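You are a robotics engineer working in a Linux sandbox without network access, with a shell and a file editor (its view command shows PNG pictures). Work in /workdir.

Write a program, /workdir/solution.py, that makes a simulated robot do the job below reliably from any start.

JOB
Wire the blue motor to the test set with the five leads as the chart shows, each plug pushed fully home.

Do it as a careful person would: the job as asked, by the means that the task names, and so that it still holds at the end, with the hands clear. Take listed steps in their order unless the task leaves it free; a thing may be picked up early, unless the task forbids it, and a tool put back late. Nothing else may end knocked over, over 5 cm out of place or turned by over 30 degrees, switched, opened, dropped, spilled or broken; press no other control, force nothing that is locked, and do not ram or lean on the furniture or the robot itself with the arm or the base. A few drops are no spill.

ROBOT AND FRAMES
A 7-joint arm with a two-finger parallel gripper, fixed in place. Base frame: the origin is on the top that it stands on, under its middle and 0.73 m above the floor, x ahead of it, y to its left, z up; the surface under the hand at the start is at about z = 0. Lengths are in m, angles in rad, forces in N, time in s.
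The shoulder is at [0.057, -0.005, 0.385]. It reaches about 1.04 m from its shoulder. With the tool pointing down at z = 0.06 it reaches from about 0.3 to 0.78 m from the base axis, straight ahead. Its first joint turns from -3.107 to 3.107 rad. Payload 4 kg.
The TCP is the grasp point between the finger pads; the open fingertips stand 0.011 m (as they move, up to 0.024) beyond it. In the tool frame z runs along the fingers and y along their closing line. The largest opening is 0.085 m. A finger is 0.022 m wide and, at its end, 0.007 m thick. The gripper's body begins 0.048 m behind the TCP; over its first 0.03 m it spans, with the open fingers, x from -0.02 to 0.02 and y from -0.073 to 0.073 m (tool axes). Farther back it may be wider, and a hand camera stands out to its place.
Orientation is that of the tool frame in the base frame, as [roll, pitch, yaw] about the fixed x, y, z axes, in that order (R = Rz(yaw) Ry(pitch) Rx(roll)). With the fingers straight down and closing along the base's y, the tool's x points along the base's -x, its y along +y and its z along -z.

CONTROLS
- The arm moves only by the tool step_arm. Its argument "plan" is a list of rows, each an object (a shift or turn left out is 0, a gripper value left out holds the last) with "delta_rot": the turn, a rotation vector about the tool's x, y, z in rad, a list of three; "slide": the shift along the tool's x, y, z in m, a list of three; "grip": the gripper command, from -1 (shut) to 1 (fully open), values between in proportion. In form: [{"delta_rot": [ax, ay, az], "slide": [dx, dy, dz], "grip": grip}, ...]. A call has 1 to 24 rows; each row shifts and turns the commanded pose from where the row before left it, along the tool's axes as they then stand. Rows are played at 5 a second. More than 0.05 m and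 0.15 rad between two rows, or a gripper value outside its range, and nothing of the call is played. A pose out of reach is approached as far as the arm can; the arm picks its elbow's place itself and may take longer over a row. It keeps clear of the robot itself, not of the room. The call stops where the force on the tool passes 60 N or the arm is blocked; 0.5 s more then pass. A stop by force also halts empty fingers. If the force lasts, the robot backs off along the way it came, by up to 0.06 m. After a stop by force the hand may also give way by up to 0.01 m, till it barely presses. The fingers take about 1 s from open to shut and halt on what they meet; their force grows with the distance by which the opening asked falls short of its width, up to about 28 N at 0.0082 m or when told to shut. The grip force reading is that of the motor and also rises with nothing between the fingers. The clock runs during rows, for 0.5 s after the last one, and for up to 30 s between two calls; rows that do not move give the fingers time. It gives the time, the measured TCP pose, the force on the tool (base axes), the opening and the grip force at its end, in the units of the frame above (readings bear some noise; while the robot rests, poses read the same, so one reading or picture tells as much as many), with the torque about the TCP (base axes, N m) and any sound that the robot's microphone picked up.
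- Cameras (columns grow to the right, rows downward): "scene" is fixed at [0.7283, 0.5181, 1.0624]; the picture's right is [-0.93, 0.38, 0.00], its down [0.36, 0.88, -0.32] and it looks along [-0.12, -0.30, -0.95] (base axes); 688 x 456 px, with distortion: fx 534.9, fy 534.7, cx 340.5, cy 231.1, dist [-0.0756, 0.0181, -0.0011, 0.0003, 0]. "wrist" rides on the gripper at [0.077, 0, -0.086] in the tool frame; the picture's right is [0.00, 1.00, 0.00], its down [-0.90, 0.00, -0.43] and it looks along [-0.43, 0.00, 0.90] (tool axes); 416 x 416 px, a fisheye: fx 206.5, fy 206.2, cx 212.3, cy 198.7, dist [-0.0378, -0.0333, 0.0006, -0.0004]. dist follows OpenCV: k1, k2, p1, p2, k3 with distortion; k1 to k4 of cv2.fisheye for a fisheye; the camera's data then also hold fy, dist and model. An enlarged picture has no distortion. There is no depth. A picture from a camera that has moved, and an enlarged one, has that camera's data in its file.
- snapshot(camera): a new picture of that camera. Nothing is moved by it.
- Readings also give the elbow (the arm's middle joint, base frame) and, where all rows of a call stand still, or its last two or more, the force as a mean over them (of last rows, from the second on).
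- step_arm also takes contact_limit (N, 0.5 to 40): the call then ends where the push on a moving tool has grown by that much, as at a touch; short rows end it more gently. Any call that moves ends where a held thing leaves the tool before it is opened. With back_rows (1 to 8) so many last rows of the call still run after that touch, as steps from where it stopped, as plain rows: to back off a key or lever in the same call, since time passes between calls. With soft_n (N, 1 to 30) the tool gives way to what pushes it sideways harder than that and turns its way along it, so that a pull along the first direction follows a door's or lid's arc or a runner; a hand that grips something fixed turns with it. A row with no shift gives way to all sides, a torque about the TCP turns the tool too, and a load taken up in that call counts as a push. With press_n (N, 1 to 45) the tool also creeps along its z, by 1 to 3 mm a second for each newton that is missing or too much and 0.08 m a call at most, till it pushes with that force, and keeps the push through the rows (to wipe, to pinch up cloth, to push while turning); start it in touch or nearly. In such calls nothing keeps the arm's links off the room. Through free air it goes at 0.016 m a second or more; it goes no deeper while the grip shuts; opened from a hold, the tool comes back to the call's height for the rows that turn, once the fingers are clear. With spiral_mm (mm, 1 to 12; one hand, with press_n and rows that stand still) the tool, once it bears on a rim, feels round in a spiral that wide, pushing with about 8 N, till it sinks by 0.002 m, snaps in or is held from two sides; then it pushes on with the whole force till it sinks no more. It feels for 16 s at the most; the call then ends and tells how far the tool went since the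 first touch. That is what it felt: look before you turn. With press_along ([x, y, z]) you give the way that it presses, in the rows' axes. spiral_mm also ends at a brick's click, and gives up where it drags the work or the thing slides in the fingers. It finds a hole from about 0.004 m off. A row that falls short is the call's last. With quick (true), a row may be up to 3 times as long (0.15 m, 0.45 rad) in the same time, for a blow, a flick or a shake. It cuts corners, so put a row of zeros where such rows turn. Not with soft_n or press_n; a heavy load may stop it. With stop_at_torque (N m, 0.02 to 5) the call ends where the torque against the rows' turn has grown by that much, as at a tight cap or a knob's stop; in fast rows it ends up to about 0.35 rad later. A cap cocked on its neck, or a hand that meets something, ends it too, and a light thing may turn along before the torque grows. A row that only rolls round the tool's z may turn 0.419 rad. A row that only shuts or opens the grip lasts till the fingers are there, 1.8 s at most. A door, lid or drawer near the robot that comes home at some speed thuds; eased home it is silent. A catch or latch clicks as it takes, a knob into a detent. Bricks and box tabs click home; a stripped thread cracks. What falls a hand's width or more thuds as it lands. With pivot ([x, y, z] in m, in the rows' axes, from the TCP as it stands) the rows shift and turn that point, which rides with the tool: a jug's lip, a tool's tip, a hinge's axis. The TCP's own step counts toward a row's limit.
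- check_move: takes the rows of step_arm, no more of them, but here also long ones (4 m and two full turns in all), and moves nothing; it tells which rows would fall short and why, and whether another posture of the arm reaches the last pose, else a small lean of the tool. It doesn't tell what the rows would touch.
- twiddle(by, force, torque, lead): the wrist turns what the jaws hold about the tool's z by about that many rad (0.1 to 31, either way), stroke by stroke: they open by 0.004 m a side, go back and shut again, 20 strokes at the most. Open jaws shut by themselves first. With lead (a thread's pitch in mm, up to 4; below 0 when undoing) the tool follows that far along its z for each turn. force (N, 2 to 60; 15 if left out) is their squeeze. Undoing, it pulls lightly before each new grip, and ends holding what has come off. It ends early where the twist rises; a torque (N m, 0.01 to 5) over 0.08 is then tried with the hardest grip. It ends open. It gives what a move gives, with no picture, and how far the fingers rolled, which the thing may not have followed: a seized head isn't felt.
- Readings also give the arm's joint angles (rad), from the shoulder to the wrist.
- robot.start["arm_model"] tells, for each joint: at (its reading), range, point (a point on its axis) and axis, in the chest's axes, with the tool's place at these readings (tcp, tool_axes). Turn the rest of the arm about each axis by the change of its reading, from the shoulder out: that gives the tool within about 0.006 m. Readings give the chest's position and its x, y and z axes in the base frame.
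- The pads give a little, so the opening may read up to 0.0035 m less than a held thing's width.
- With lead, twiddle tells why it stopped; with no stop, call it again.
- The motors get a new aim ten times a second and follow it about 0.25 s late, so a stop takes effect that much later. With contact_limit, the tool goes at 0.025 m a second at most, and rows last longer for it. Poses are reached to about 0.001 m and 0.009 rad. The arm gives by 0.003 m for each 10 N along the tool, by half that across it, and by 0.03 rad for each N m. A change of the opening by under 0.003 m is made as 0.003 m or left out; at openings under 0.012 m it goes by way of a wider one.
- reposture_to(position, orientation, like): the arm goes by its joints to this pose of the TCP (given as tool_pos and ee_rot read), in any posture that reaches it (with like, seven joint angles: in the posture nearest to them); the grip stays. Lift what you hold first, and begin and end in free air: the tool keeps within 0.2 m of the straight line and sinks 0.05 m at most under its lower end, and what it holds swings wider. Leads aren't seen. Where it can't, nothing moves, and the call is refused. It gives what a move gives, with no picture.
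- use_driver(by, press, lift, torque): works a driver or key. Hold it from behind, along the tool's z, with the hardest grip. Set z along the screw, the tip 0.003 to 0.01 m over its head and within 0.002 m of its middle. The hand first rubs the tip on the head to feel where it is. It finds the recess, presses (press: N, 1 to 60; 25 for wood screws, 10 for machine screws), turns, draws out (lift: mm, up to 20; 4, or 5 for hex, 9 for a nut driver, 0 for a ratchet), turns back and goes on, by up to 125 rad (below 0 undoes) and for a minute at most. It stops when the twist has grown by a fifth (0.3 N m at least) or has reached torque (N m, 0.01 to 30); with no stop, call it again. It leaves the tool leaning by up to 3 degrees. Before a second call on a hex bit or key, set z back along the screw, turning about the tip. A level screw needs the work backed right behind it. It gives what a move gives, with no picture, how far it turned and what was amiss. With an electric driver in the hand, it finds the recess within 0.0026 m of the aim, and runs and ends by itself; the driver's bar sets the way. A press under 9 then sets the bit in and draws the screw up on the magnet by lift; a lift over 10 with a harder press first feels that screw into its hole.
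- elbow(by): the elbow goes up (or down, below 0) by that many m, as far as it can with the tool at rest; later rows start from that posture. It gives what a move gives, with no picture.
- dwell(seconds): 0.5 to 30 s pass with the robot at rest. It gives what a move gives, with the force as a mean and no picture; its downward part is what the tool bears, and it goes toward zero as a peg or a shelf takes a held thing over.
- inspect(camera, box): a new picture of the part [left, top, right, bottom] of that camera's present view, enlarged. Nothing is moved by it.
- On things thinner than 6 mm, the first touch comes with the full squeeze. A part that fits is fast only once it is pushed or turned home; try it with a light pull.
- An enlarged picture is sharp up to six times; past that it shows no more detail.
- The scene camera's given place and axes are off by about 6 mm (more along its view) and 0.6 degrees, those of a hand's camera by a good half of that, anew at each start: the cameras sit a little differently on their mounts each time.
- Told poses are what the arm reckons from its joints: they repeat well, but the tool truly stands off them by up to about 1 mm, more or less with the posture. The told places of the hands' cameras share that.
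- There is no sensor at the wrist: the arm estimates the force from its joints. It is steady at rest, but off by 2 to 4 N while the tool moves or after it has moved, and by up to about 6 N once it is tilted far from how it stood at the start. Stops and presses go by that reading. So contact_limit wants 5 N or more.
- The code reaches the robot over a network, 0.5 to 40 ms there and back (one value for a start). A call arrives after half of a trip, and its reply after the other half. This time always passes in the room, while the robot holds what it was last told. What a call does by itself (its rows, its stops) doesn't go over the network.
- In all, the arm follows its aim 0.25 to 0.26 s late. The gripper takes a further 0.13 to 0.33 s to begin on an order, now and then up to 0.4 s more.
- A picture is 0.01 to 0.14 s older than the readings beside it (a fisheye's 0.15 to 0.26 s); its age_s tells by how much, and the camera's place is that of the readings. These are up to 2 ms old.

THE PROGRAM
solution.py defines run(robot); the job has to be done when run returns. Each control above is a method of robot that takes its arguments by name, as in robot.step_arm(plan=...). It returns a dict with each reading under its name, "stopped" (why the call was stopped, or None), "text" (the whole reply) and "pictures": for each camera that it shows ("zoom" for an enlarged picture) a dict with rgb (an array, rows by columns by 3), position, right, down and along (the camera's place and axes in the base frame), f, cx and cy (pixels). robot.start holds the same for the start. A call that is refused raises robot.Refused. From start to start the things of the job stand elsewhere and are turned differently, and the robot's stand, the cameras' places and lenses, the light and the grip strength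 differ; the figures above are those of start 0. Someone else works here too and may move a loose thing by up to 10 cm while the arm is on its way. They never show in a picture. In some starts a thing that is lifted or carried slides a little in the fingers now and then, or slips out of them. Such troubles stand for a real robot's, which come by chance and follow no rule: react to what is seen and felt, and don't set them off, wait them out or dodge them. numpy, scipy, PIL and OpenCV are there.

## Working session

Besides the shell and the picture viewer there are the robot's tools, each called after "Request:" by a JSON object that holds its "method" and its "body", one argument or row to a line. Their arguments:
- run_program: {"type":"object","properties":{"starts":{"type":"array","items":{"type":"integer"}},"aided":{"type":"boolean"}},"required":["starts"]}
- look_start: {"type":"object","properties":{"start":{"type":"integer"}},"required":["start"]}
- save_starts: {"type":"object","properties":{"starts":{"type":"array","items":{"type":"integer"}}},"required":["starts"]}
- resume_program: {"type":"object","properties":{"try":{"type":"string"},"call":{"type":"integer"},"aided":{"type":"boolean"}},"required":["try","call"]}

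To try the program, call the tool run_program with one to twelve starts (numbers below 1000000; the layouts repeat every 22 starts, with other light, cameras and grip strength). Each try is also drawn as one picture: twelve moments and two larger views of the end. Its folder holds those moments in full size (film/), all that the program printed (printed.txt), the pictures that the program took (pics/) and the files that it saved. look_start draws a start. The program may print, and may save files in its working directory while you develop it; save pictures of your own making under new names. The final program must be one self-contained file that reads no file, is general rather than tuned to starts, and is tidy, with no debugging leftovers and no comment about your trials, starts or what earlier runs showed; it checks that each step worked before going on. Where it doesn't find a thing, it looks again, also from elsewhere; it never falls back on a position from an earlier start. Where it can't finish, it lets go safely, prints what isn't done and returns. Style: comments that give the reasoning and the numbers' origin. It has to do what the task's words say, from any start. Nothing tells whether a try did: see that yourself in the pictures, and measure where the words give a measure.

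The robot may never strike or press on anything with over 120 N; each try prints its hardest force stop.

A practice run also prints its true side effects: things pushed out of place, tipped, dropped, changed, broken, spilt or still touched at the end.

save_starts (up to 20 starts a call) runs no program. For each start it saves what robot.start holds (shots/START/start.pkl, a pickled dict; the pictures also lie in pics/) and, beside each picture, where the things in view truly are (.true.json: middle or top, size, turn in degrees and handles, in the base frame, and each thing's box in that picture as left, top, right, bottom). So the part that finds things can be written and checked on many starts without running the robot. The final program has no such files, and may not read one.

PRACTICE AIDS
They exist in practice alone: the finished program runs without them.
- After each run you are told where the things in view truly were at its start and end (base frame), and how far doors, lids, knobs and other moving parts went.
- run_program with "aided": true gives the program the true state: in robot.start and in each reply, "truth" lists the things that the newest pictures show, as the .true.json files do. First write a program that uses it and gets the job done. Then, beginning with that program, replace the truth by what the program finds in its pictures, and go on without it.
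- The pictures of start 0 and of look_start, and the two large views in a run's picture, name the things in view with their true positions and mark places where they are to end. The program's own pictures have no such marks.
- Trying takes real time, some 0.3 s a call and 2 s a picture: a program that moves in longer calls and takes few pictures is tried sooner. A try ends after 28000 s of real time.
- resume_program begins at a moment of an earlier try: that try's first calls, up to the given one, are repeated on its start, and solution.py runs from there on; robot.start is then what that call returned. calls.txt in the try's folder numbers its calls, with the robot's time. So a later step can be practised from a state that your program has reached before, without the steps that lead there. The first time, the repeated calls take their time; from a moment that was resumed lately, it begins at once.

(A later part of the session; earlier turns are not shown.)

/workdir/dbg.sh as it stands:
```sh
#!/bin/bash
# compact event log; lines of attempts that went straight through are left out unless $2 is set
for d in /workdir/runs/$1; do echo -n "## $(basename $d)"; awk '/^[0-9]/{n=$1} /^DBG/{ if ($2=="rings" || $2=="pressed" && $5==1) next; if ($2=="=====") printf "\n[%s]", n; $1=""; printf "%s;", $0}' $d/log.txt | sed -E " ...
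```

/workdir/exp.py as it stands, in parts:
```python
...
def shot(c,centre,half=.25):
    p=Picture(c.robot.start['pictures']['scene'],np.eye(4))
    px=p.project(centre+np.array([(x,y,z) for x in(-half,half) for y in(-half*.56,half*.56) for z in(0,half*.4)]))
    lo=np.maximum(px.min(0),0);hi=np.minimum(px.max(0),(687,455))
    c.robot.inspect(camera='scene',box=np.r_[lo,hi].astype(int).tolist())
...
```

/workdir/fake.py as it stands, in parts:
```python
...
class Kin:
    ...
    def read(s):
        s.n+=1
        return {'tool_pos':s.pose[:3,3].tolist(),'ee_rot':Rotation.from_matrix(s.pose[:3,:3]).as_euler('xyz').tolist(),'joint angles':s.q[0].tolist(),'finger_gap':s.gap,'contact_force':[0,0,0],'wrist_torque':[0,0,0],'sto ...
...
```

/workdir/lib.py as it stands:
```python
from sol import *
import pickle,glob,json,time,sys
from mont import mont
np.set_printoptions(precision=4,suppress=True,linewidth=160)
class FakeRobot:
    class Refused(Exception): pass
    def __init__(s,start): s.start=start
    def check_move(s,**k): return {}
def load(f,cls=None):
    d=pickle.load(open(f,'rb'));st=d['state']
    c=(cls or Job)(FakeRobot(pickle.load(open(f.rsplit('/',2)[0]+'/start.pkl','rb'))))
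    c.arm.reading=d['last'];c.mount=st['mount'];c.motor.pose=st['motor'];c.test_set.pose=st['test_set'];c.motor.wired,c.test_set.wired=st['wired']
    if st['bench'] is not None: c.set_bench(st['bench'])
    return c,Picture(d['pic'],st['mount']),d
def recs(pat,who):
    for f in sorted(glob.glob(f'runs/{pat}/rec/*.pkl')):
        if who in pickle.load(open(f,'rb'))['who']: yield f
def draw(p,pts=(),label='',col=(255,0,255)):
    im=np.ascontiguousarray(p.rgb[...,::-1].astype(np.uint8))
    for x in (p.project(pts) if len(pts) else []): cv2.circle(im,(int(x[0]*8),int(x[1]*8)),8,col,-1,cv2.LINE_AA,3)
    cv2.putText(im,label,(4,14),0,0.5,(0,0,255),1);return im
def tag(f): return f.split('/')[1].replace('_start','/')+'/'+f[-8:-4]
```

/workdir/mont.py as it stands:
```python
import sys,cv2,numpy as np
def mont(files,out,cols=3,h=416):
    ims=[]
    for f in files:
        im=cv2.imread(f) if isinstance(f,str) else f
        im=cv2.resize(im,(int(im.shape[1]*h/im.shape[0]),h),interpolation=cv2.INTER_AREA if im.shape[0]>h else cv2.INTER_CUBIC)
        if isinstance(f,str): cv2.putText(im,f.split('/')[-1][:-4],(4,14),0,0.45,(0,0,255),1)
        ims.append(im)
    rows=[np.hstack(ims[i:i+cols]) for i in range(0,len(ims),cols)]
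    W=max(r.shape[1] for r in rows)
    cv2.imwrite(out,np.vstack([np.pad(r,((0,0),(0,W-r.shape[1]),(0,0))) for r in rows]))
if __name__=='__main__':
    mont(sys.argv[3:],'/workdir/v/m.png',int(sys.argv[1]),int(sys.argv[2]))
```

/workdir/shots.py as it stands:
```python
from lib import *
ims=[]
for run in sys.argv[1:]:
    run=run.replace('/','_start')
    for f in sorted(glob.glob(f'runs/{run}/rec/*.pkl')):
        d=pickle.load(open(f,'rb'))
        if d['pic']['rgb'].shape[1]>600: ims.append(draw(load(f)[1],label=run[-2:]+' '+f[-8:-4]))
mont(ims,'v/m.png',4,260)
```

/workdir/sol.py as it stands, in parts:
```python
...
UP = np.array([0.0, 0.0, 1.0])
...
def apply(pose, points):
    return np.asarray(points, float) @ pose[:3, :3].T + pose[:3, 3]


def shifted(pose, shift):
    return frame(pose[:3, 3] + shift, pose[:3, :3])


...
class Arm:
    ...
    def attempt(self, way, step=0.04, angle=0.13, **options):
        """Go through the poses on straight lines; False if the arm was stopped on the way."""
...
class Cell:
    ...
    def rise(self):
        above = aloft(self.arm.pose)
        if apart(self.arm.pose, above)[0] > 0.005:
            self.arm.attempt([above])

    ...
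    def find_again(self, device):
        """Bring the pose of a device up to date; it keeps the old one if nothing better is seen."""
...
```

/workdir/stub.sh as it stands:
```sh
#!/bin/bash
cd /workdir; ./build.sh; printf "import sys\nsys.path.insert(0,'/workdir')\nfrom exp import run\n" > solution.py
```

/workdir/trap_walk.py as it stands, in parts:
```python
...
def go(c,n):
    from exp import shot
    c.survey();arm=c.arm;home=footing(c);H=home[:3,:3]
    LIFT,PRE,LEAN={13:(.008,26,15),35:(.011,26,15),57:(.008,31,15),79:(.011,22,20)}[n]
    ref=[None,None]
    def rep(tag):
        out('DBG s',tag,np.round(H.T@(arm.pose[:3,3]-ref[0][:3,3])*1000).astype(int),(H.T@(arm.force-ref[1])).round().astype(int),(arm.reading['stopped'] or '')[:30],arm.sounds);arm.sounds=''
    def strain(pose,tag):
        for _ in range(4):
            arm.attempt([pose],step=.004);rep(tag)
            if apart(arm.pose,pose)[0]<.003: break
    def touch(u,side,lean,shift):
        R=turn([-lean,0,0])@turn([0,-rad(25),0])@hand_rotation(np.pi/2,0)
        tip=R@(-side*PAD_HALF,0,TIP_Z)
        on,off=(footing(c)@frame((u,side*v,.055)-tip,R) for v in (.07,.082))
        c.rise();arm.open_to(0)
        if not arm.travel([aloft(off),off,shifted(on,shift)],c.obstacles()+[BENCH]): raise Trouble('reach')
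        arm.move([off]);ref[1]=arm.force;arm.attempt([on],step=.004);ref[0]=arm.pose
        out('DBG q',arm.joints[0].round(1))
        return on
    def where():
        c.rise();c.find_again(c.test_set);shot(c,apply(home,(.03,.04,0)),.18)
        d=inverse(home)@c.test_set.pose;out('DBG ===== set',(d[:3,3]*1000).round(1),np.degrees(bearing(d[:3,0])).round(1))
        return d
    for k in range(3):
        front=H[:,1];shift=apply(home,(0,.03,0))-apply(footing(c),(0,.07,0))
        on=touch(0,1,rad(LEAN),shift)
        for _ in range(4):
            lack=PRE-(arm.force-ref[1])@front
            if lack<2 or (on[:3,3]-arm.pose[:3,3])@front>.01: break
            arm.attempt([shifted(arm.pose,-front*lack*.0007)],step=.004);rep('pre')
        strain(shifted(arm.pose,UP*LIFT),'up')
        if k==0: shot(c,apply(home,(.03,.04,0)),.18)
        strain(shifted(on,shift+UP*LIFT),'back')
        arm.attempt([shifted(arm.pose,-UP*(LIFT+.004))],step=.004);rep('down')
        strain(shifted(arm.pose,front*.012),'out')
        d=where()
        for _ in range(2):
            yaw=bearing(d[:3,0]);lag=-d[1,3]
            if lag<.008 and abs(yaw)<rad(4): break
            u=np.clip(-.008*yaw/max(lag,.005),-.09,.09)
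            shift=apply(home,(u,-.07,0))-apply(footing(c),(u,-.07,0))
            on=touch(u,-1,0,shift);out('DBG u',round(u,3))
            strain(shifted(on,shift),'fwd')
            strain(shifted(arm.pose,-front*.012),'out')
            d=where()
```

View /workdir/v/m.png

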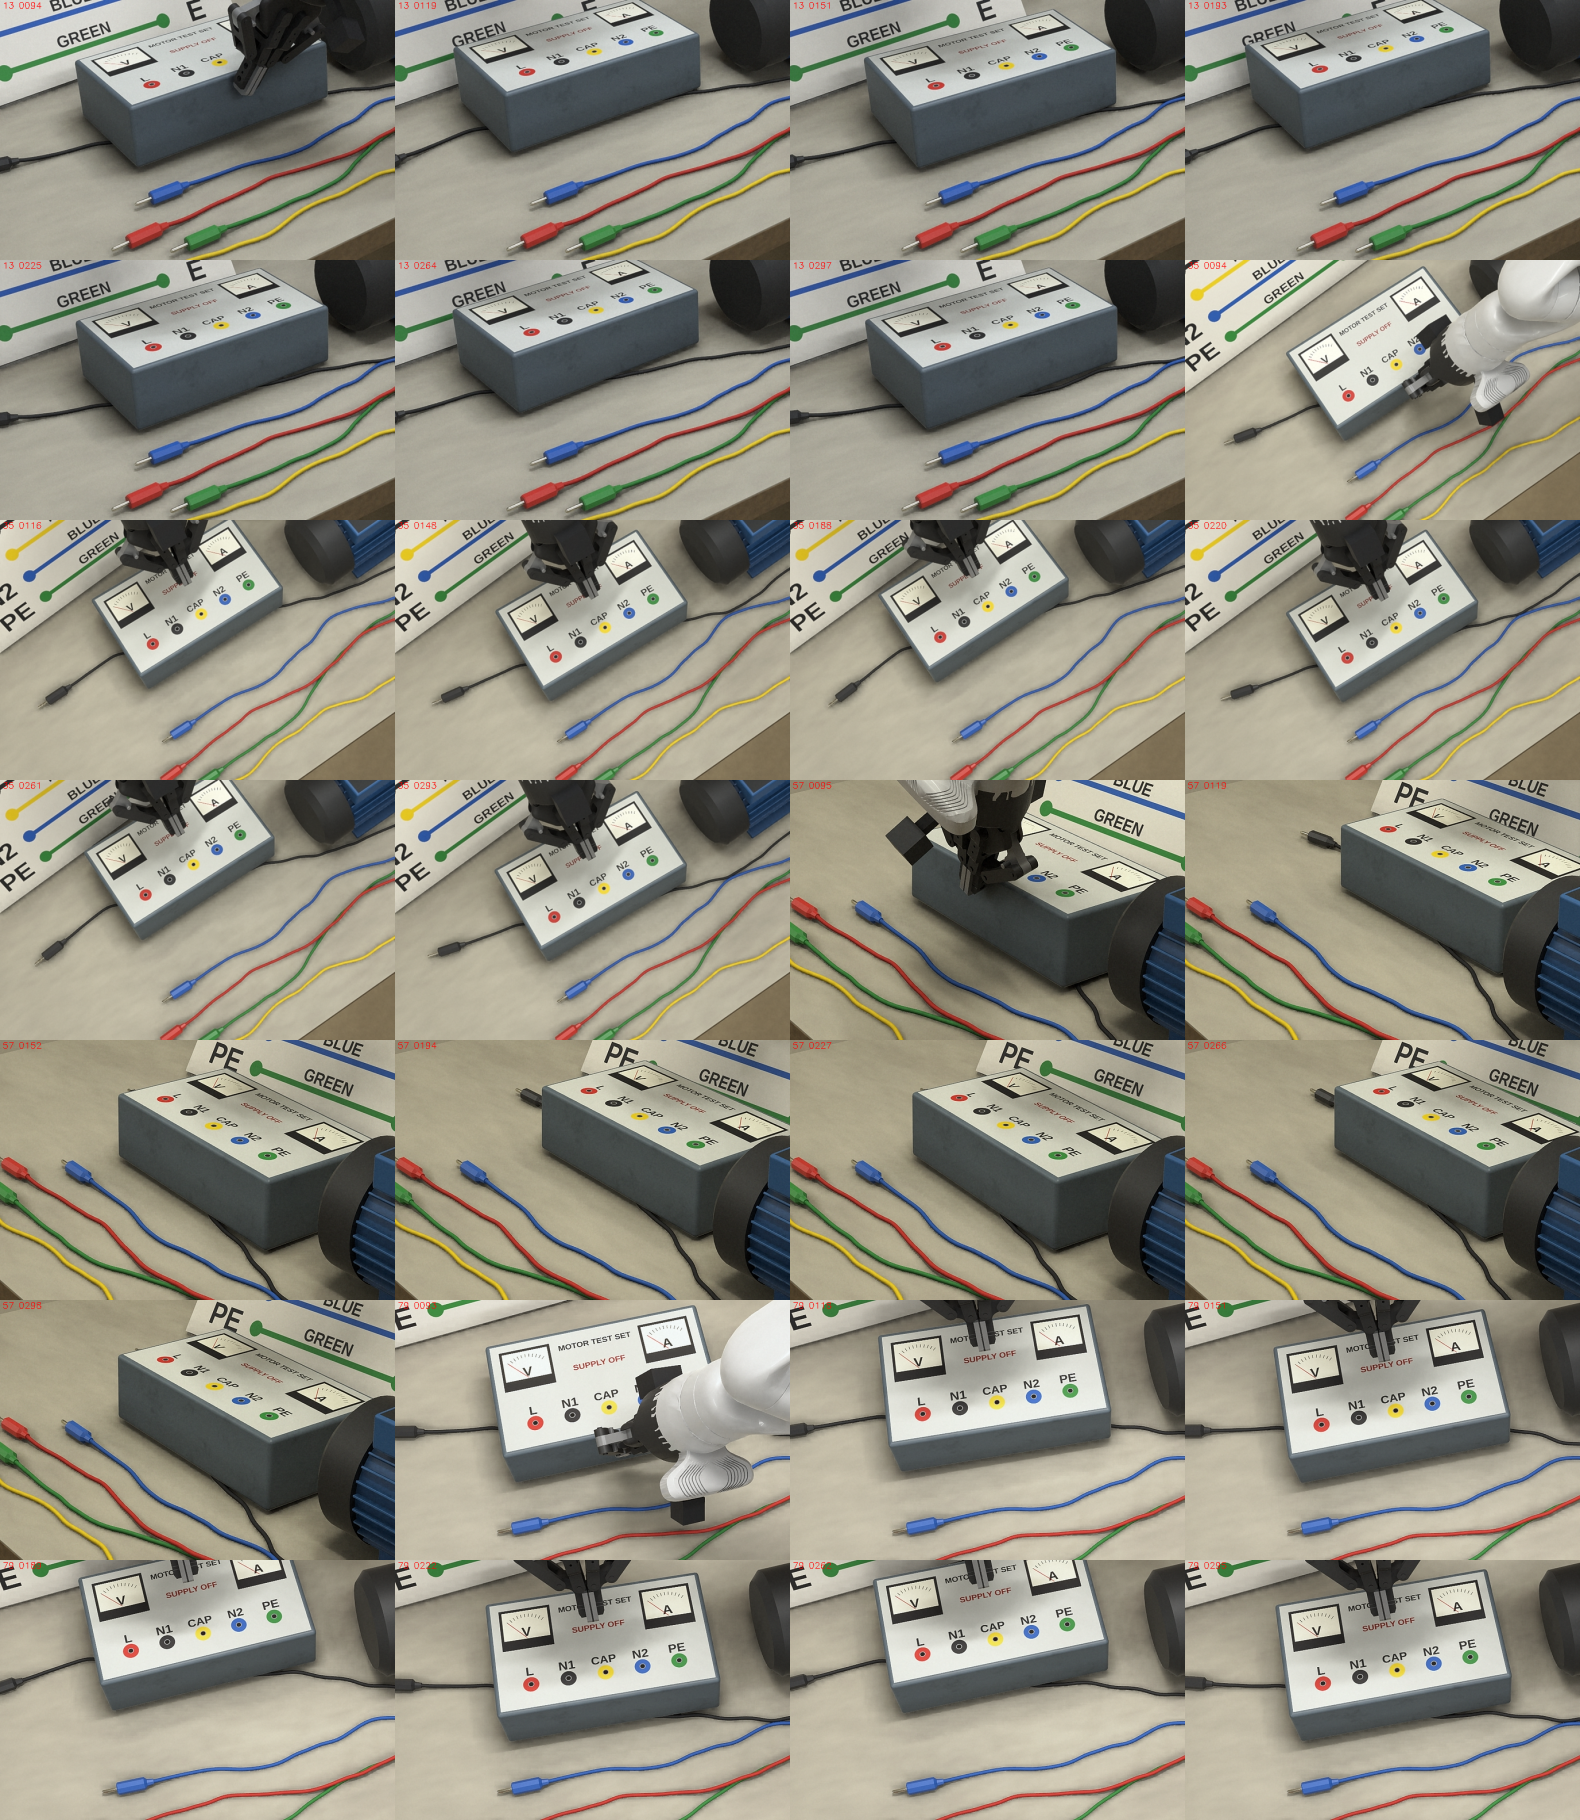

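```bash
cd /workdir && python - <<'E'
from lib import *
for n in (13,35,57,79):
  for f in sorted(glob.glob(f'runs/059_start{n}/rec/*.pkl')):
    d=pickle.load(open(f,'rb'))
    if d['pic']['rgb'].shape[1]>600:
        t={}
        for x in d['truth'] or []:
            if x['name'] in('motor test set',): t['set']=(x['centre'],x.get('foot_top_z'),x.get('tilt'))
            if x['name']=='black plug' and x['centre'][0]>.7: t['plug']=x['centre'][:2]
        print(n,f[-8:-4],t)
E
for n in 35 57; do ./dbg.sh "059_start$n" | sed -E 's/s (out|fwd|pre) [^;]*;//g'; done
```

```text
13 0094 {'plug': [0.851, 0.115], 'set': ([0.612, 0.137, 0.038], [0.0, 0.077], 3)}
13 0119 {'plug': [0.855, 0.113], 'set': ([0.616, 0.099, 0.038], [0.0, 0.075], 2)}
13 0151 {'plug': [0.854, 0.11], 'set': ([0.615, 0.139, 0.038], [0.0, 0.075], 2)}
13 0193 {'plug': [0.851, 0.105], 'set': ([0.611, 0.093, 0.038], [0.0, 0.075], 1)}
13 0225 {'plug': [0.848, 0.104], 'set': ([0.613, 0.14, 0.038], [0.0, 0.075], 1)}
13 0264 {'plug': [0.854, 0.102], 'set': ([0.614, 0.096, 0.037], [0.0, 0.075], 1)}
13 0297 {'plug': [0.846, 0.101], 'set': ([0.612, 0.138, 0.037], [0.0, 0.075], 1)}
35 0094 {'plug': [0.85, 0.115], 'set': ([0.611, 0.136, 0.038], [0.0, 0.076], 2)}
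35 0116 {'plug': [0.855, 0.114], 'set': ([0.614, 0.114, 0.038], [0.0, 0.075], 2)}
35 0148 {'plug': [0.853, 0.113], 'set': ([0.614, 0.138, 0.038], [0.0, 0.075], 2)}
35 0188 {'plug': [0.853, 0.11], 'set': ([0.612, 0.102, 0.038], [0.0, 0.075], 2)}
35 0220 {'plug': [0.851, 0.108], 'set': ([0.614, 0.14, 0.038], [0.0, 0.075], 2)}
35 0261 {'plug': [0.856, 0.104], 'set': ([0.616, 0.096, 0.038], [0.0, 0.075], 2)}
35 0293 {'plug': [0.853, 0.102], 'set': ([0.615, 0.138, 0.038], [0.0, 0.075], 2)}
57 0095 {'plug': [0.851, 0.115], 'set': ([0.612, 0.136, 0.038], [0.0, 0.076], 3)}
57 0119 {'plug': [0.853, 0.11], 'set': ([0.614, 0.091, 0.038], [0.0, 0.075], 1)}
57 0152 {'plug': [0.852, 0.107], 'set': ([0.614, 0.139, 0.038], [0.0, 0.075], 1)}
57 0194 {'plug': [0.856, 0.105], 'set': ([0.615, 0.102, 0.038], [0.0, 0.075], 1)}
57 0227 {'plug': [0.851, 0.103], 'set': ([0.614, 0.137, 0.038], [0.0, 0.075], 1)}
57 0266 {'plug': [0.853, 0.101], 'set': ([0.612, 0.102, 0.038], [0.0, 0.075], 1)}
57 0298 {'plug': [0.848, 0.101], 'set': ([0.614, 0.139, 0.038], [0.0, 0.075], 1)}
79 0093 {'plug': [0.851, 0.115], 'set': ([0.612, 0.137, 0.038], [0.0, 0.076], 3)}
79 0118 {'plug': [0.857, 0.113], 'set': ([0.616, 0.129, 0.038], [0.0, 0.075], 2)}
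79 0151 {'plug': [0.854, 0.113], 'set': ([0.616, 0.139, 0.038], [0.0, 0.075], 2)}
79 0189 {'plug': [0.857, 0.11], 'set': ([0.617, 0.093, 0.038], [0.0, 0.075], 1)}
79 0222 {'plug': [0.853, 0.106], 'set': ([0.615, 0.141, 0.038], [0.0, 0.075], 1)}
79 0262 {'plug': [0.856, 0.104], 'set': ([0.615, 0.101, 0.038], [0.0, 0.075], 1)}
79 0295 {'plug': [0.851, 0.103], 'set': ([0.614, 0.139, 0.038], [0.0, 0.075], 1)}
## 059_start35 q [.8 1. .3 1.6 .5 .4 .5];    s up [-2 -4 3] [6 24 -17]; s up [-3 -5 12] [3 19 -17]; s up [-3 -4 12] [-3 15 -14]; s up [-1 -5 14] [-7 14 -9]; s back [4 -24 14] [1 29 -8]; s back [3 -25 13] [1 3 -1] stopped in row 5: the arm was; s back [3 -25 13] [5 18 -4]; s back [3 -27 15] [8 28 -2]; s down [3 -25 13] [0 2 0] stopped in row 4: the arm was; 
[116] set [1.6 -23.8 73.1] -.3; q [.1 .9 .1 2. . -.1 1.4]; u .002;     
[148] set [1.2 -. 73. ] -1.5; q [.9 1.1 .5 1.6 .1 .4 .8];    s up [-1 -4 4] [8 23 -23]; s up [-2 -5 11] [4 20 -19]; s up [-2 -4 13] [0 17 -17]; s up [-1 -4 13] [-5 15 -12]; s back [0 -25 14] [0 32 -12]; s back [-3 -39 13] [0 32 -10]; s down [-3 -38 12] [-10 31 14];    
[188] set [-.1 -36.4 73.1] .9; q [.1 .9 . 2. -. -.2 1.5]; u -.004;     
[220] set [.7 .9 72.9] -.6; q [.9 1. .5 1.6 .1 .4 .8];    s up [-2 -4 3] [6 24 -17]; s up [-3 -5 11] [1 20 -17]; s up [-3 -4 12] [-3 17 -14]; s up [-3 -5 12] [-7 14 -12]; s back [2 -23 13] [-4 32 -13]; s back [1 -45 13] [0 27 -12]; s back [1 -45 13] [1 22 -8]; s back [1 -45 13] [4 18 -7]; s down [0 -44 10] [-5 16 18];   
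[261] set [3.6 -42.3 73. ] .6; q [. .9 . 2. . -.1 1.5]; u -.002;     
[293] set [2.8 . 73. ] -2.4;
[293] END 0 t 353.2 real 281;
## 059_start57 q [.8 1. .3 1.6 .5 .4 .5];    s up [-2 -6 3] [3 29 -15]; s up [-3 -6 6] [2 25 -21]; s up [-2 -7 10] [-1 20 -18]; s up [-2 -7 10] [-7 18 -14]; s back [1 -22 11] [-4 33 -12]; s back [1 -51 10] [-2 26 -10]; s back [0 -50 9] [-1 17 -6]; s back [0 -49 8] [0 8 -3]; s down [2 -49 2] [-1 6 8];  
[119] set [1.6 -47. 73.2] 2.1; q [. .9 -. 2. -. -.2 1.6]; u -.006;     
[152] set [1.5 1.7 73.1] -.2; q [.9 1. .5 1.6 .1 .3 .8];    s up [-3 -7 3] [1 27 -18]; s up [-4 -8 7] [-2 21 -19]; s up [-3 -8 11] [-7 17 -15]; s up [-3 -8 11] [-12 13 -12]; s back [3 -29 12] [-2 25 -13]; s back [1 -35 12] [2 29 -16]; s back [-1 -40 12] [5 30 -6]; s back [-1 -40 12] [3 31 -4]; s down [-2 -39 10] [-4 30 15];    
[194] set [2.9 -35.6 73.2] 1.3; q [.1 .9 . 2. -. -.1 1.6]; u -.005;      
[227] set [1.1 -1.1 73.2] -1.6; q [.9 1. .5 1.6 .2 .4 .8];    s up [-1 -6 3] [4 27 -16]; s up [-1 -7 7] [3 23 -20]; s up [0 -7 10] [0 21 -19]; s up [0 -7 11] [-3 18 -15]; s back [1 -28 12] [6 28 -17]; s back [-1 -37 11] [2 29 -10]; s back [-1 -37 11] [5 30 -6]; s back [-1 -37 10] [8 32 -1]; s down [-1 -36 9] [0 2 0] stopped in row 3: the arm was; 
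[266] set [-.1 -35.6 73.2] .2; q [.1 .9 . 2. -. -.2 1.5]; u -.001;     
[298] set [.9 1.5 73.1] .4;
[298] END 0 t 356.0 real 269;
```

```bash
cd /workdir && python - <<'E'
s=open('trap_walk.py').read()
s=s.replace("LIFT,PRE,LEAN={13:(.008,26,15),35:(.011,26,15),57:(.008,31,15),79:(.011,22,20)}[n]",
"WAY,PRE,LEAN,HT={13:([(3,7),(15,19),(42,22)],28,15,.055),35:([(4,7),(22,22),(42,26)],28,15,.052),57:([(6,7),(42,28)],26,15,.052),79:([(3,7),(15,22),(42,26)],30,15,.056)}[n]")
s=s.replace("(u,side*v,.055)","(u,side*v,HT)")
a=s.index("        strain(shifted(arm.pose,UP*LIFT),'up')");b=s.index("        strain(shifted(arm.pose,front*.012),'out')")
s=s[:a]+"""        arm.attempt([shifted(arm.pose,(UP*z-front*v)/1000) for v,z in WAY],step=.004);rep('diag')
        shot(c,apply(home,(.03,.04,0)),.18)
        arm.attempt([shifted(arm.pose,front*.006-UP*(WAY[-1][1]/1000-.003))],step=.004);rep('down')
"""+s[b:]
s=s.replace("    def where():\n        c.rise();c.find_again(c.test_set);shot(c,apply(home,(.03,.04,0)),.18)","    def where(pic=True):\n        c.rise();c.find_again(c.test_set)\n        if pic: shot(c,apply(home,(.03,.04,0)),.18)")
s=s.replace("        d=where()\n        for _","        d=where(False)\n        for _")
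open('trap_walk.py','w').write(s)
E
cat > tr.py <<'E'
from lib import *
for run in sys.argv[1:]:
  print(run)
  for f in sorted(glob.glob(f'runs/{run.replace("/","_start")}/rec/*.pkl')):
    d=pickle.load(open(f,'rb'))
    if d['pic']['rgb'].shape[1]>600:
        t=[]
        for x in d['truth'] or []:
            if x['name'] in('motor test set',): t+=['set',*x['centre'][1:],x.get('foot_top_z')[1],x.get('tilt')]
            if x['name']=='black plug' and x['centre'][0]>.7: t+=['plug',*x['centre'][:2]]
        print(' ',f[-8:-4],*t)
E
./stub.sh
```

```text
(no output)
```

Request:
{"method": "run_program", "body": {
  "starts": [13,35,57,79],
  "aided": true
}}

```text
start 13: the program ran to its end; ended at 384 s after 316 calls; force stops 0; side effects: none; picture: runs/060_start13/film.png
truly, at the start (base frame, m): red test lead middle [0.47, 0.303, 0.003]; red plug middle [0.779, 0.307, 0.006], turned -80.0 degrees; red plug middle [0.16, 0.306, 0.006], turned 84.0 degrees; black test lead middle [0.55, 0.184, 0.002]; black plug middle [0.852, 0.115, 0.006], turned -104.0 degrees; black plug middle [0.248, 0.25, 0.011], turned -62.0 degrees; yellow test lead middle [0.593, 0.362, 0.002]; yellow plug middle [0.902, 0.351, 0.006], turned 61.0 degrees; yellow plug middle [0.283, 0.372, 0.006], turned 49.0 degrees; blue test lead middle [0.428, 0.27, 0.003]; blue plug middle [0.733, 0.26, 0.006], turned 102.0 degrees; blue plug middle [0.127, 0.27, 0.006], turned 94.0 degrees; green test lead middle [0.435, 0.295, 0.002]; green plug middle [0.738, 0.341, 0.006], turned 64.0 degrees; green plug middle [0.137, 0.221, 0.006], turned 69.0 degrees; blue motor middle [0.326, 0.154, 0.069], turned -179.0 degrees
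truly, at the end (base frame, m): red test lead middle [0.47, 0.303, 0.003]; red plug middle [0.779, 0.307, 0.006], turned -80.0 degrees; red plug middle [0.16, 0.306, 0.006], turned 84.0 degrees; black test lead middle [0.556, 0.23, 0.002]; black plug middle [0.83, 0.129, 0.006], turned 38.0 degrees; black plug middle [0.252, 0.248, 0.011], turned -62.0 degrees; yellow test lead middle [0.593, 0.362, 0.002]; yellow plug middle [0.902, 0.351, 0.006], turned 61.0 degrees; yellow plug middle [0.283, 0.372, 0.006], turned 49.0 degrees; blue test lead middle [0.428, 0.27, 0.003]; blue plug middle [0.733, 0.26, 0.006], turned 111.0 degrees; blue plug middle [0.126, 0.27, 0.006], turned 97.0 degrees; green test lead middle [0.435, 0.295, 0.002]; green plug middle [0.738, 0.341, 0.006], turned 63.0 degrees; green plug middle [0.137, 0.221, 0.006], turned 53.0 degrees; motor test set middle [0.608, 0.138, 0.035], turned 177.0 degrees

start 35: the program ran to its end; ended at 389 s after 313 calls; force stops 0; side effects: none; picture: runs/060_start35/film.png
truly, at the start (base frame, m): red test lead middle [0.47, 0.303, 0.003]; red plug middle [0.779, 0.307, 0.006], turned -80.0 degrees; red plug middle [0.16, 0.306, 0.006], turned 84.0 degrees; black test lead middle [0.55, 0.184, 0.002]; black plug middle [0.852, 0.115, 0.006], turned -104.0 degrees; black plug middle [0.248, 0.25, 0.011], turned -62.0 degrees; yellow test lead middle [0.593, 0.362, 0.002]; yellow plug middle [0.902, 0.351, 0.006], turned 61.0 degrees; yellow plug middle [0.283, 0.372, 0.006], turned 49.0 degrees; blue test lead middle [0.428, 0.27, 0.003]; blue plug middle [0.733, 0.26, 0.006], turned 102.0 degrees; blue plug middle [0.127, 0.27, 0.006], turned 94.0 degrees; green test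 lead middle [0.435, 0.295, 0.002]; green plug middle [0.738, 0.341, 0.006], turned 64.0 degrees; green plug middle [0.137, 0.221, 0.006], turned 69.0 degrees; wiring chart middle [0.686, -0.104, 0.133], turned -175.0 degrees
truly, at the end (base frame, m): red test lead middle [0.47, 0.303, 0.003]; red plug middle [0.779, 0.307, 0.006], turned -80.0 degrees; red plug middle [0.16, 0.306, 0.006], turned 84.0 degrees; black test lead middle [0.563, 0.222, 0.002]; black plug middle [0.842, 0.12, 0.006], turned 39.0 degrees; black plug middle [0.256, 0.247, 0.011], turned -60.0 degrees; yellow test lead middle [0.593, 0.362, 0.002]; yellow plug middle [0.902, 0.351, 0.006], turned 61.0 degrees; yellow plug middle [0.283, 0.372, 0.006], turned 49.0 degrees; blue test lead middle [0.428, 0.27, 0.003]; blue plug middle [0.733, 0.26, 0.006], turned 107.0 degrees; blue plug middle [0.127, 0.27, 0.006], turned 95.0 degrees; green test lead middle [0.435, 0.295, 0.002]; green plug middle [0.738, 0.341, 0.006], turned 64.0 degrees; green plug middle [0.137, 0.221, 0.006], turned 54.0 degrees; motor test set middle [0.61, 0.144, 0.035], turned 175.0 degrees

start 57: the program ran to its end; ended at 394 s after 319 calls; force stops 1, the hardest at 60 N; side effects: none; picture: runs/060_start57/film.png
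truly, at the start (base frame, m): red test lead middle [0.47, 0.303, 0.003]; red plug middle [0.779, 0.307, 0.006], turned -80.0 degrees; red plug middle [0.16, 0.306, 0.006], turned 84.0 degrees; black test lead middle [0.55, 0.184, 0.002]; black plug middle [0.248, 0.25, 0.011], turned -62.0 degrees; yellow test lead middle [0.593, 0.362, 0.002]; yellow plug middle [0.902, 0.351, 0.006], turned 61.0 degrees; yellow plug middle [0.283, 0.372, 0.006], turned 49.0 degrees; blue test lead middle [0.428, 0.27, 0.003]; blue plug middle [0.733, 0.26, 0.006], turned 102.0 degrees; blue plug middle [0.127, 0.27, 0.006], turned 94.0 degrees; green test lead middle [0.435, 0.295, 0.002]; green plug middle [0.738, 0.341, 0.006], turned 64.0 degrees; green plug middle [0.137, 0.221, 0.006], turned 69.0 degrees; blue motor middle [0.326, 0.154, 0.069], turned -179.0 degrees; motor test set middle [0.613, 0.139, 0.038], turned 179.0 degrees
truly, at the end (base frame, m): red test lead middle [0.47, 0.303, 0.003]; red plug middle [0.779, 0.307, 0.006], turned -80.0 degrees; red plug middle [0.16, 0.306, 0.006], turned 84.0 degrees; black test lead middle [0.557, 0.229, 0.003]; black plug middle [0.83, 0.127, 0.006], turned 38.0 degrees; black plug middle [0.251, 0.248, 0.011], turned -62.0 degrees; yellow test lead middle [0.593, 0.362, 0.002]; yellow plug middle [0.902, 0.351, 0.006], turned 61.0 degrees; yellow plug middle [0.283, 0.372, 0.006], turned 49.0 degrees; blue test lead middle [0.428, 0.27, 0.003]; blue plug middle [0.733, 0.26, 0.006], turned 117.0 degrees; blue plug middle [0.127, 0.27, 0.006], turned 96.0 degrees; green test lead middle [0.435, 0.295, 0.002]; green plug middle [0.738, 0.341, 0.006], turned 64.0 degrees; green plug middle [0.137, 0.221, 0.006], turned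 53.0 degrees; motor test set middle [0.61, 0.143, 0.035], turned -180.0 degrees

start 79: the program ran to its end; ended at 377 s after 313 calls; force stops 0; side effects: none; picture: runs/060_start79/film.png
truly, at the start (base frame, m): red test lead middle [0.47, 0.303, 0.003]; red plug middle [0.779, 0.307, 0.006], turned -80.0 degrees; red plug middle [0.16, 0.306, 0.006], turned 84.0 degrees; black test lead middle [0.55, 0.184, 0.002]; black plug middle [0.852, 0.115, 0.006], turned -104.0 degrees; black plug middle [0.248, 0.25, 0.011], turned -62.0 degrees; yellow test lead middle [0.593, 0.362, 0.002]; yellow plug middle [0.902, 0.351, 0.006], turned 61.0 degrees; yellow plug middle [0.283, 0.372, 0.006], turned 49.0 degrees; blue test lead middle [0.428, 0.27, 0.003]; blue plug middle [0.733, 0.26, 0.006], turned 102.0 degrees; blue plug middle [0.127, 0.27, 0.006], turned 94.0 degrees; green test lead middle [0.435, 0.295, 0.002]; green plug middle [0.738, 0.341, 0.006], turned 64.0 degrees; green plug middle [0.137, 0.221, 0.006], turned 69.0 degrees; blue motor middle [0.326, 0.154, 0.069], turned -179.0 degrees
truly, at the end (base frame, m): red test lead middle [0.47, 0.303, 0.003]; red plug middle [0.779, 0.307, 0.006], turned -80.0 degrees; red plug middle [0.16, 0.306, 0.006], turned 84.0 degrees; black test lead middle [0.563, 0.23, 0.003]; black plug middle [0.83, 0.124, 0.006], turned -135.0 degrees; black plug middle [0.26, 0.247, 0.01], turned -60.0 degrees; yellow test lead middle [0.593, 0.362, 0.002]; yellow plug middle [0.902, 0.351, 0.006], turned 61.0 degrees; yellow plug middle [0.283, 0.372, 0.006], turned 49.0 degrees; blue test lead middle [0.428, 0.271, 0.003]; blue plug middle [0.733, 0.26, 0.006], turned -140.0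 degrees; blue plug middle [0.126, 0.27, 0.006], turned 97.0 degrees; green test lead middle [0.435, 0.295, 0.002]; green plug middle [0.738, 0.341, 0.006], turned 65.0 degrees; green plug middle [0.137, 0.221, 0.006], turned 53.0 degrees; motor test set middle [0.6, 0.159, 0.036], turned -175.0 degrees
```

```bash
cd /workdir && python tr.py 060/13 060/35 060/57 060/79; for n in 13 35 57 79; do ./dbg.sh "060_start$n" | sed -E 's/s (out|pre) [^;]*;//g; s/q \[[^;]*;//g; s/ +/ /g'; done; python shots.py 060/13 060/35 060/57 060/79
```

```text
060/13
  0092 plug 0.854 0.115 set 0.089 0.037 0.075 2
  0145 plug 0.842 0.117 set 0.139 0.037 0.074 1
  0179 plug 0.842 0.117 set 0.141 0.037 0.074 1
  0194 plug 0.843 0.117 set 0.1 0.037 0.075 2
  0246 plug 0.83 0.127 set 0.159 0.037 0.073 1
  0261 plug 0.83 0.129 set 0.115 0.035 0.07 0
  0316 plug 0.83 0.129 set 0.138 0.035 0.07 0
060/35
  0091 plug 0.853 0.115 set 0.095 0.038 0.076 2
  0144 plug 0.848 0.114 set 0.138 0.037 0.075 1
  0159 plug 0.847 0.114 set 0.094 0.041 0.081 5
  0211 plug 0.837 0.119 set 0.152 0.037 0.073 1
  0226 plug 0.84 0.119 set 0.102 0.035 0.07 0
  0282 plug 0.842 0.12 set 0.144 0.035 0.07 0
  0313 plug 0.842 0.12 set 0.144 0.035 0.07 0
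060/57
  0092 plug 0.85 0.115 set 0.094 0.037 0.075 2
  0145 plug 0.839 0.118 set 0.138 0.037 0.074 1
  0159 plug 0.843 0.116 set 0.095 0.037 0.074 2
  0212 plug 0.832 0.123 set 0.148 0.036 0.073 1
  0227 plug 0.831 0.124 set 0.101 0.035 0.07 0
  0284 plug 0.831 0.124 set 0.126 0.035 0.07 0
  0319 plug 0.83 0.127 set 0.143 0.035 0.07 0
060/79
  0092 plug 0.846 0.116 set 0.133 0.038 0.075 2
  0125 plug 0.846 0.116 set 0.097 0.037 0.074 1
  0179 plug 0.841 0.117 set 0.143 0.037 0.074 1
  0214 plug 0.841 0.117 set 0.146 0.037 0.074 1
  0229 plug 0.841 0.117 set 0.118 0.051 0.102 14
  0283 plug 0.83 0.124 set 0.159 0.036 0.072 0
  0313 plug 0.83 0.124 set 0.159 0.036 0.072 0
## 060_start13 s diag [-7 -52 18] [-3 20 -12]; s down [-4 -51 13] [-7 13 10]; 
[111] set [-1.9 -48.6 72.1] 6.4; u -.018; s fwd [-4 25 1] [-2 -35 7]; s fwd [-5 51 1] [0 -35 6]; 
[145] set [-3.5 1. 72.1] 4.2; u -.09; s fwd [0 0 0] [1 -10 1]; s fwd [0 0 0] [4 -19 0]; s fwd [-4 5 0] [1 -22 1]; 
[179] set [-5.4 3.1 72.2] 2.6; s diag [-7 -45 16] [-5 27 -16]; s down [-7 -43 13] [-17 20 18]; 
[213] set [-3.7 -37.8 71.6] 8.6; u -.032; s fwd [-7 28 1] [-3 -23 3]; s fwd [-7 28 1] [-7 -39 4]; s fwd [-6 61 0] [-3 -19 3]; s fwd [-5 60 -1] [-1 0 -1]; 
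[246] set [-3.1 21.2 71.3] 3.1; s diag [-8 -48 18] [-4 26 -15]; s down [-8 -47 17] [-20 17 22]; 
[280] set [-1.8 -22.8 69.9] 9.9; u -.06; s fwd [-9 10 1] [1 -32 1]; s fwd [-16 26 1] [-2 -43 -5]; s fwd [-18 34 0] [-17 -44 11]; s fwd [-18 34 0] [-29 -45 16]; 
[316] set [-4.7 .2 69.8] -2.5;
[316] END 0 t 384.1 real 251;
## 060_start35 s diag [-6 -47 22] [-4 25 -14]; s down [-3 -45 14] [-9 16 14]; 
[110] set [-2. -42.7 72.9] 4.8; u -.016; s fwd [-5 21 1] [-3 -34 4]; s fwd [-4 44 0] [1 -35 -2]; 
[144] set [-1.7 -.2 73. ] 1.7; s diag [-11 -48 19] [-7 22 -19]; s down [-4 -44 12] [-7 18 11]; 
[178] set [-4.2 -43.1 72.3] 9.7; u -.031; s fwd [-6 27 1] [-3 -33 0]; s fwd [-10 60 0] [-3 -17 1]; s fwd [-7 60 1] [-4 -3 -2]; s fwd [-5 51 1] [-1 2 0]; 
[211] set [-6. 14.1 72.1] 2.5; s diag [-4 -61 25] [-1 4 -1]; s down [-1 -69 25] [-12 -9 37]; 
[246] set [-4.5 -35.5 70.7] 9.8; u -.039; s fwd [-10 11 1] [3 -41 2]; s fwd [-17 36 1] [-9 -50 6]; s fwd [-15 47 0] [-19 -48 10]; s fwd [-14 49 0] [-26 -39 13]; 
[282] set [-2.3 6.3 70.7] -4.1; u .09; s fwd [4 -1 -1] [-6 -6 2]; s fwd [7 -1 -1] [-6 -7 1]; 
[313] set [-1.9 5.9 70.5] -4.2;
[313] END 0 t 388.9 real 263;
## 060_start57 s diag [-7 -47 24] [-5 21 -11]; s down [-3 -45 12] [-7 14 13]; 
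[111] set [-1.2 -43.4 72.7] 6.3; u -.02; s fwd [-5 21 1] [1 -34 3]; s fwd [-6 46 1] [2 -34 3]; 
[145] set [-3.2 .1 72.5] 3.6; s diag [-8 -46 21] [-4 23 -14]; s down [-2 -44 10] [-5 15 11]; 
[179] set [-1.8 -42.7 71.8] 10.3; u -.034; s fwd [-9 26 1] [0 -31 0]; s fwd [-12 49 1] [0 -25 3]; 
[212] set [-5.1 11.4 71.7] 2.7; s diag [-2 -68 30] [0 2 0]; s down [-1 -67 23] [-15 -8 40]; 
[248] set [-5.6 -36.4 70.7] 10.3; u -.039; s fwd [-7 11 1] [-1 -41 0]; s fwd [-12 30 1] [0 -2 -1] stopped in row 9: the force on; s fwd [-11 30 0] [-8 -19 6]; s fwd [-11 30 0] [-16 -37 12]; 
[284] set [-5.9 -11.4 70.4] 1.2; u -.015; s fwd [1 0 0] [-7 -21 2]; s fwd [1 0 -1] [-11 -36 5]; s fwd [3 7 -1] [-16 -45 11]; s fwd [5 15 -1] [-7 -42 -7]; 
[319] set [-2.4 5.7 70.5] .8;
[319] END 0 t 394.3 real 255;
## 060_start79 s diag [-11 -11 12] [0 2 -2] stopped in row 14: the arm was; s down [-10 -6 -10] [-1 -1 0]; 
[110] set [-5.6 -6. 72.7] 3.8; s diag [-2 -70 28] [-3 -1 0]; s down [-2 -68 24] [-16 -10 37]; 
[146] set [-9. -41.4 72.2] 13.8; u -.047; s fwd [-7 27 2] [-3 -36 8]; s fwd [-9 51 2] [-7 -38 13]; 
[179] set [-9.6 4.8 72. ] 5.9; u -.09; s fwd [0 0 0] [-3 -13 0]; s fwd [1 0 0] [-4 -19 1]; s fwd [1 1 -1] [-6 -26 2]; s fwd [0 5 -1] [-8 -27 4]; 
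[214] set [-10.7 7.5 71.8] 4.7; s diag [-6 -37 32] [-7 37 -3]; s down [-11 -53 9] [-20 15 8]; 
[248] set [-9.7 -42.4 71. ] 15.6; u -.051; s fwd [-11 35 1] [-1 -29 1]; s fwd [-11 36 1] [-4 -55 0]; s fwd [-15 69 0] [-3 -36 -1]; s fwd [-15 69 0] [-7 -19 1]; 
[283] set [-12.9 21. 70.6] 5.9; u -.09; s fwd [4 -10 0] [1 0 0]; 
[313] set [-13.2 21.1 70.7] 5.8;
[313] END 0 t 376.9 real 251;
```

View /workdir/v/m.png

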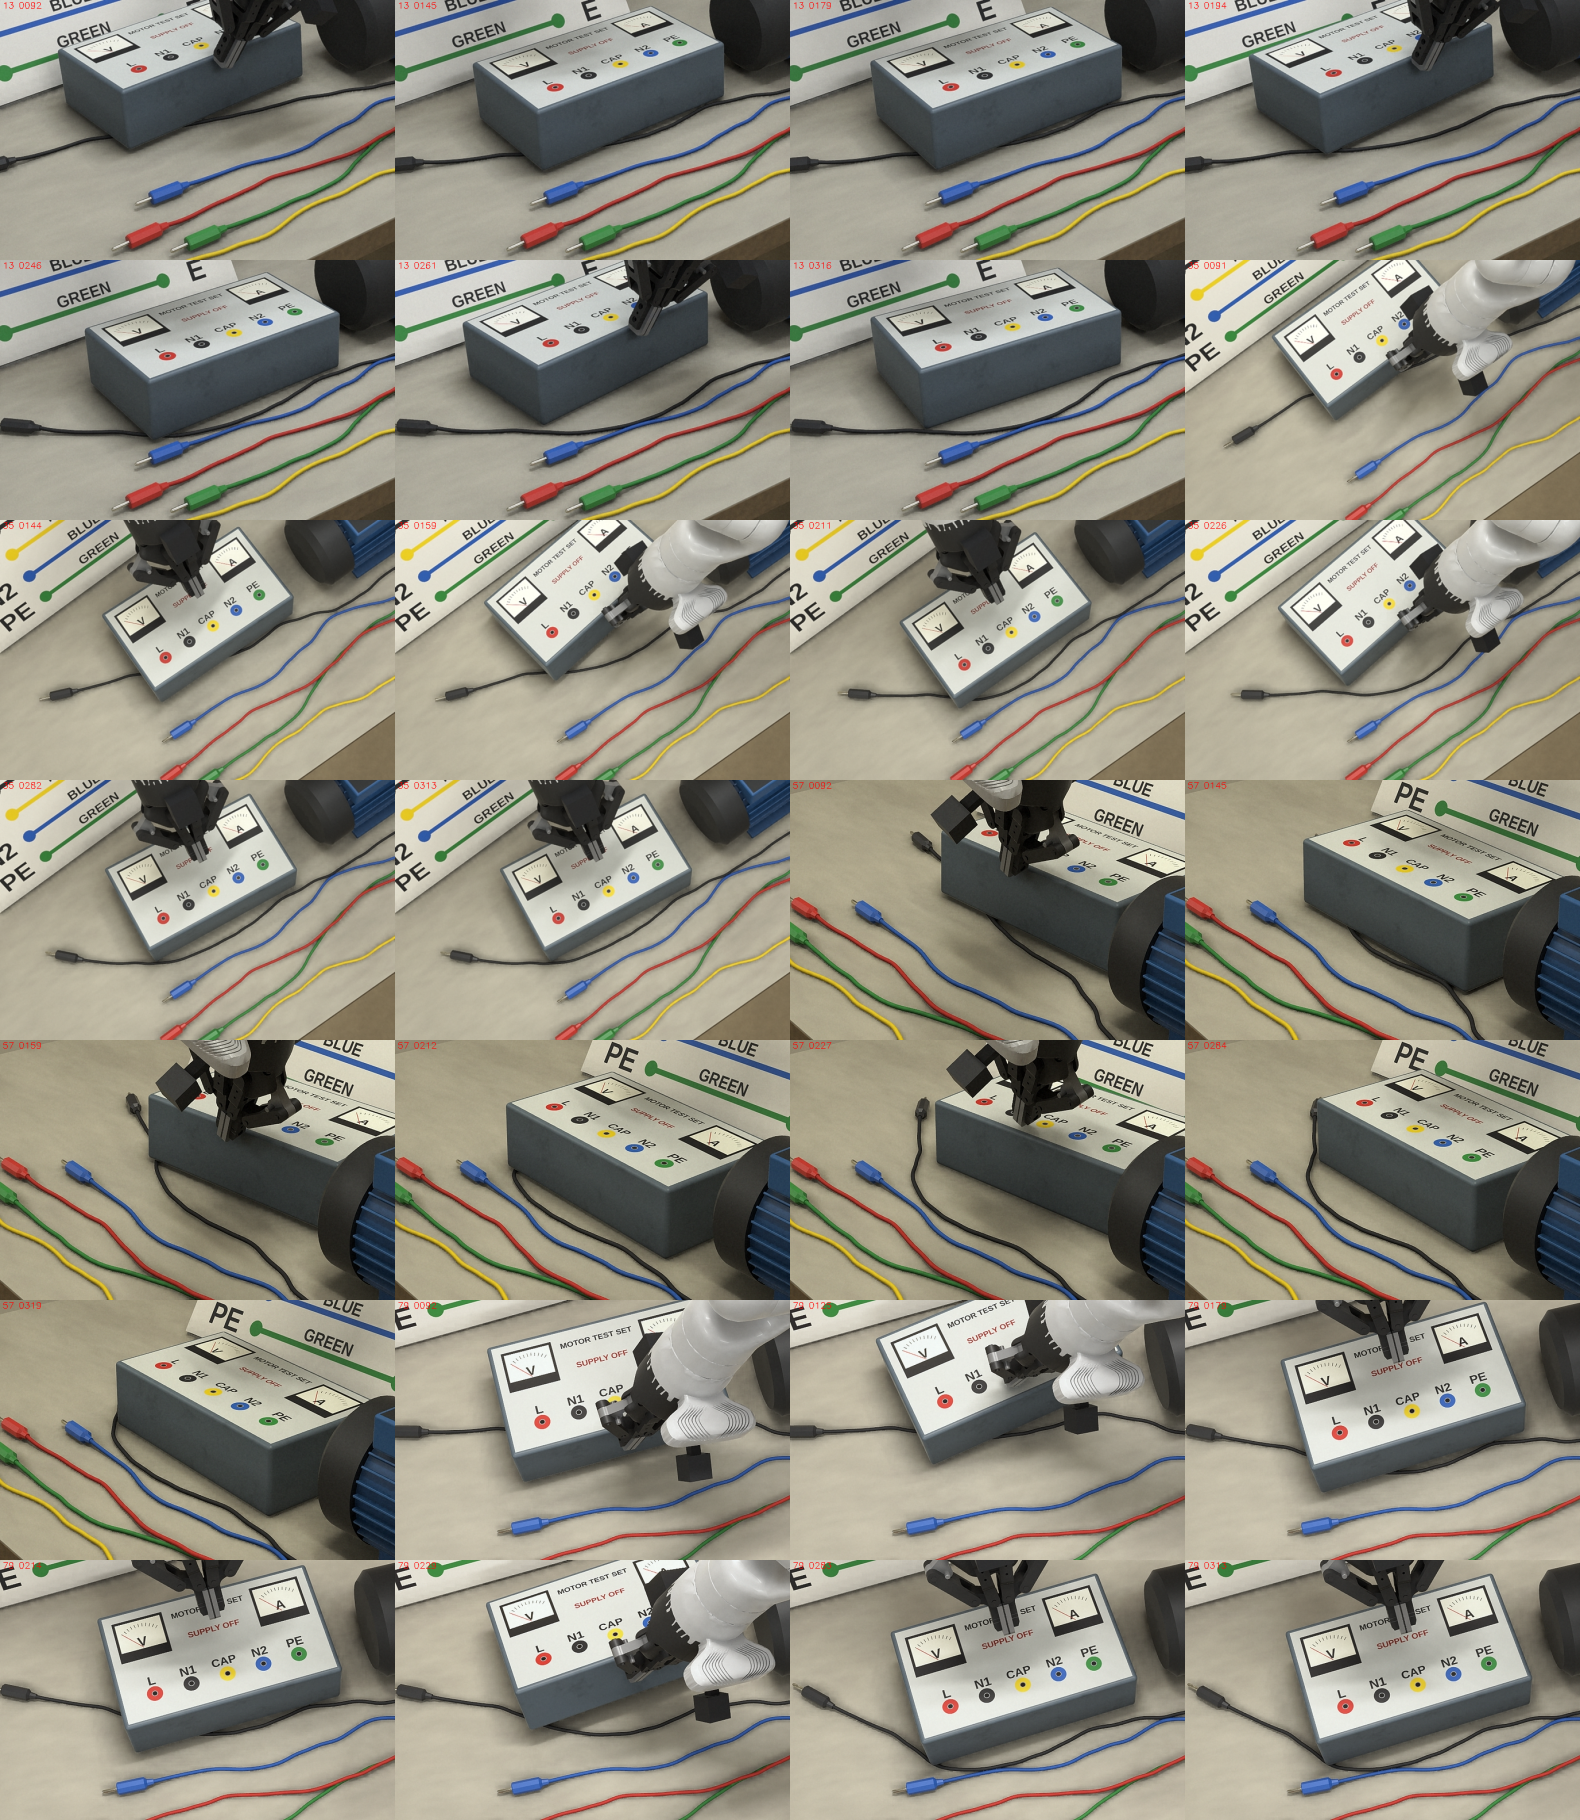

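```bash
cd /workdir && cat hts.py | head -20; python - <<'E'
from lib import *
seen={}
for d in sorted(glob.glob('runs/0[3-6]*_start*')):
    fs=sorted(glob.glob(d+'/rec/*.pkl'))[:14]
    for f in fs:
        try: r=pickle.load(open(f,'rb'))
        except Exception: continue
        if r['who'].endswith('survey/snapshot'):
            n=int(d.split('start')[-1]);seen[n]=(r['state']['test_set'][2,3]*1000-70,r['state']['motor'][2,3]*1000-138);break
a=np.array([v for n,v in seen.items() if n%22!=13]);b=np.array([v for n,v in seen.items() if n%22==13])
print(len(a),a.mean(0),a.std(0),a.min(0),a.max(0),np.corrcoef(a.T)[0,1]);print((a[:,0]-a[:,1]).std(),np.sort(a[:,0])[-5:]);print(b)
E
```

```text
import glob,pickle,sys,numpy as np
out=[]
for d in sorted(glob.glob('runs/0[2-5]*_start*')):
    fs=sorted(glob.glob(d+'/rec/*.pkl'))
    for f in fs[20:90]:
        try: st=pickle.load(open(f,'rb')).get('state')
        except Exception as e: continue
        if st and not np.allclose(st['mount'],np.eye(4)):
            n=int(d.split('start')[-1]); out.append((n,round(st['test_set'][2,3]*1000,1),round(st['motor'][2,3]*1000,1),round(float(np.degrees(np.arccos(min(1,st['test_set'][2,2])))),2))); break
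seen={}
for o in out: seen[o[0]]=o
for n in sorted(seen,key=lambda n:(n%22,n)): print(n%22,seen[n],end=' | ')
22 [0.103  0.0066] [0.3207 0.1934] [-0.5937 -0.4423] [0.7111 0.305 ] 0.5533746556562591
0.2676110858319651 [0.3831 0.5283 0.5317 0.6788 0.7111]
[[ 2.9614 -0.2545]
 [ 3.3432 -0.1522]
 [ 3.3746 -0.0646]
 [ 2.8495 -0.3407]]
```

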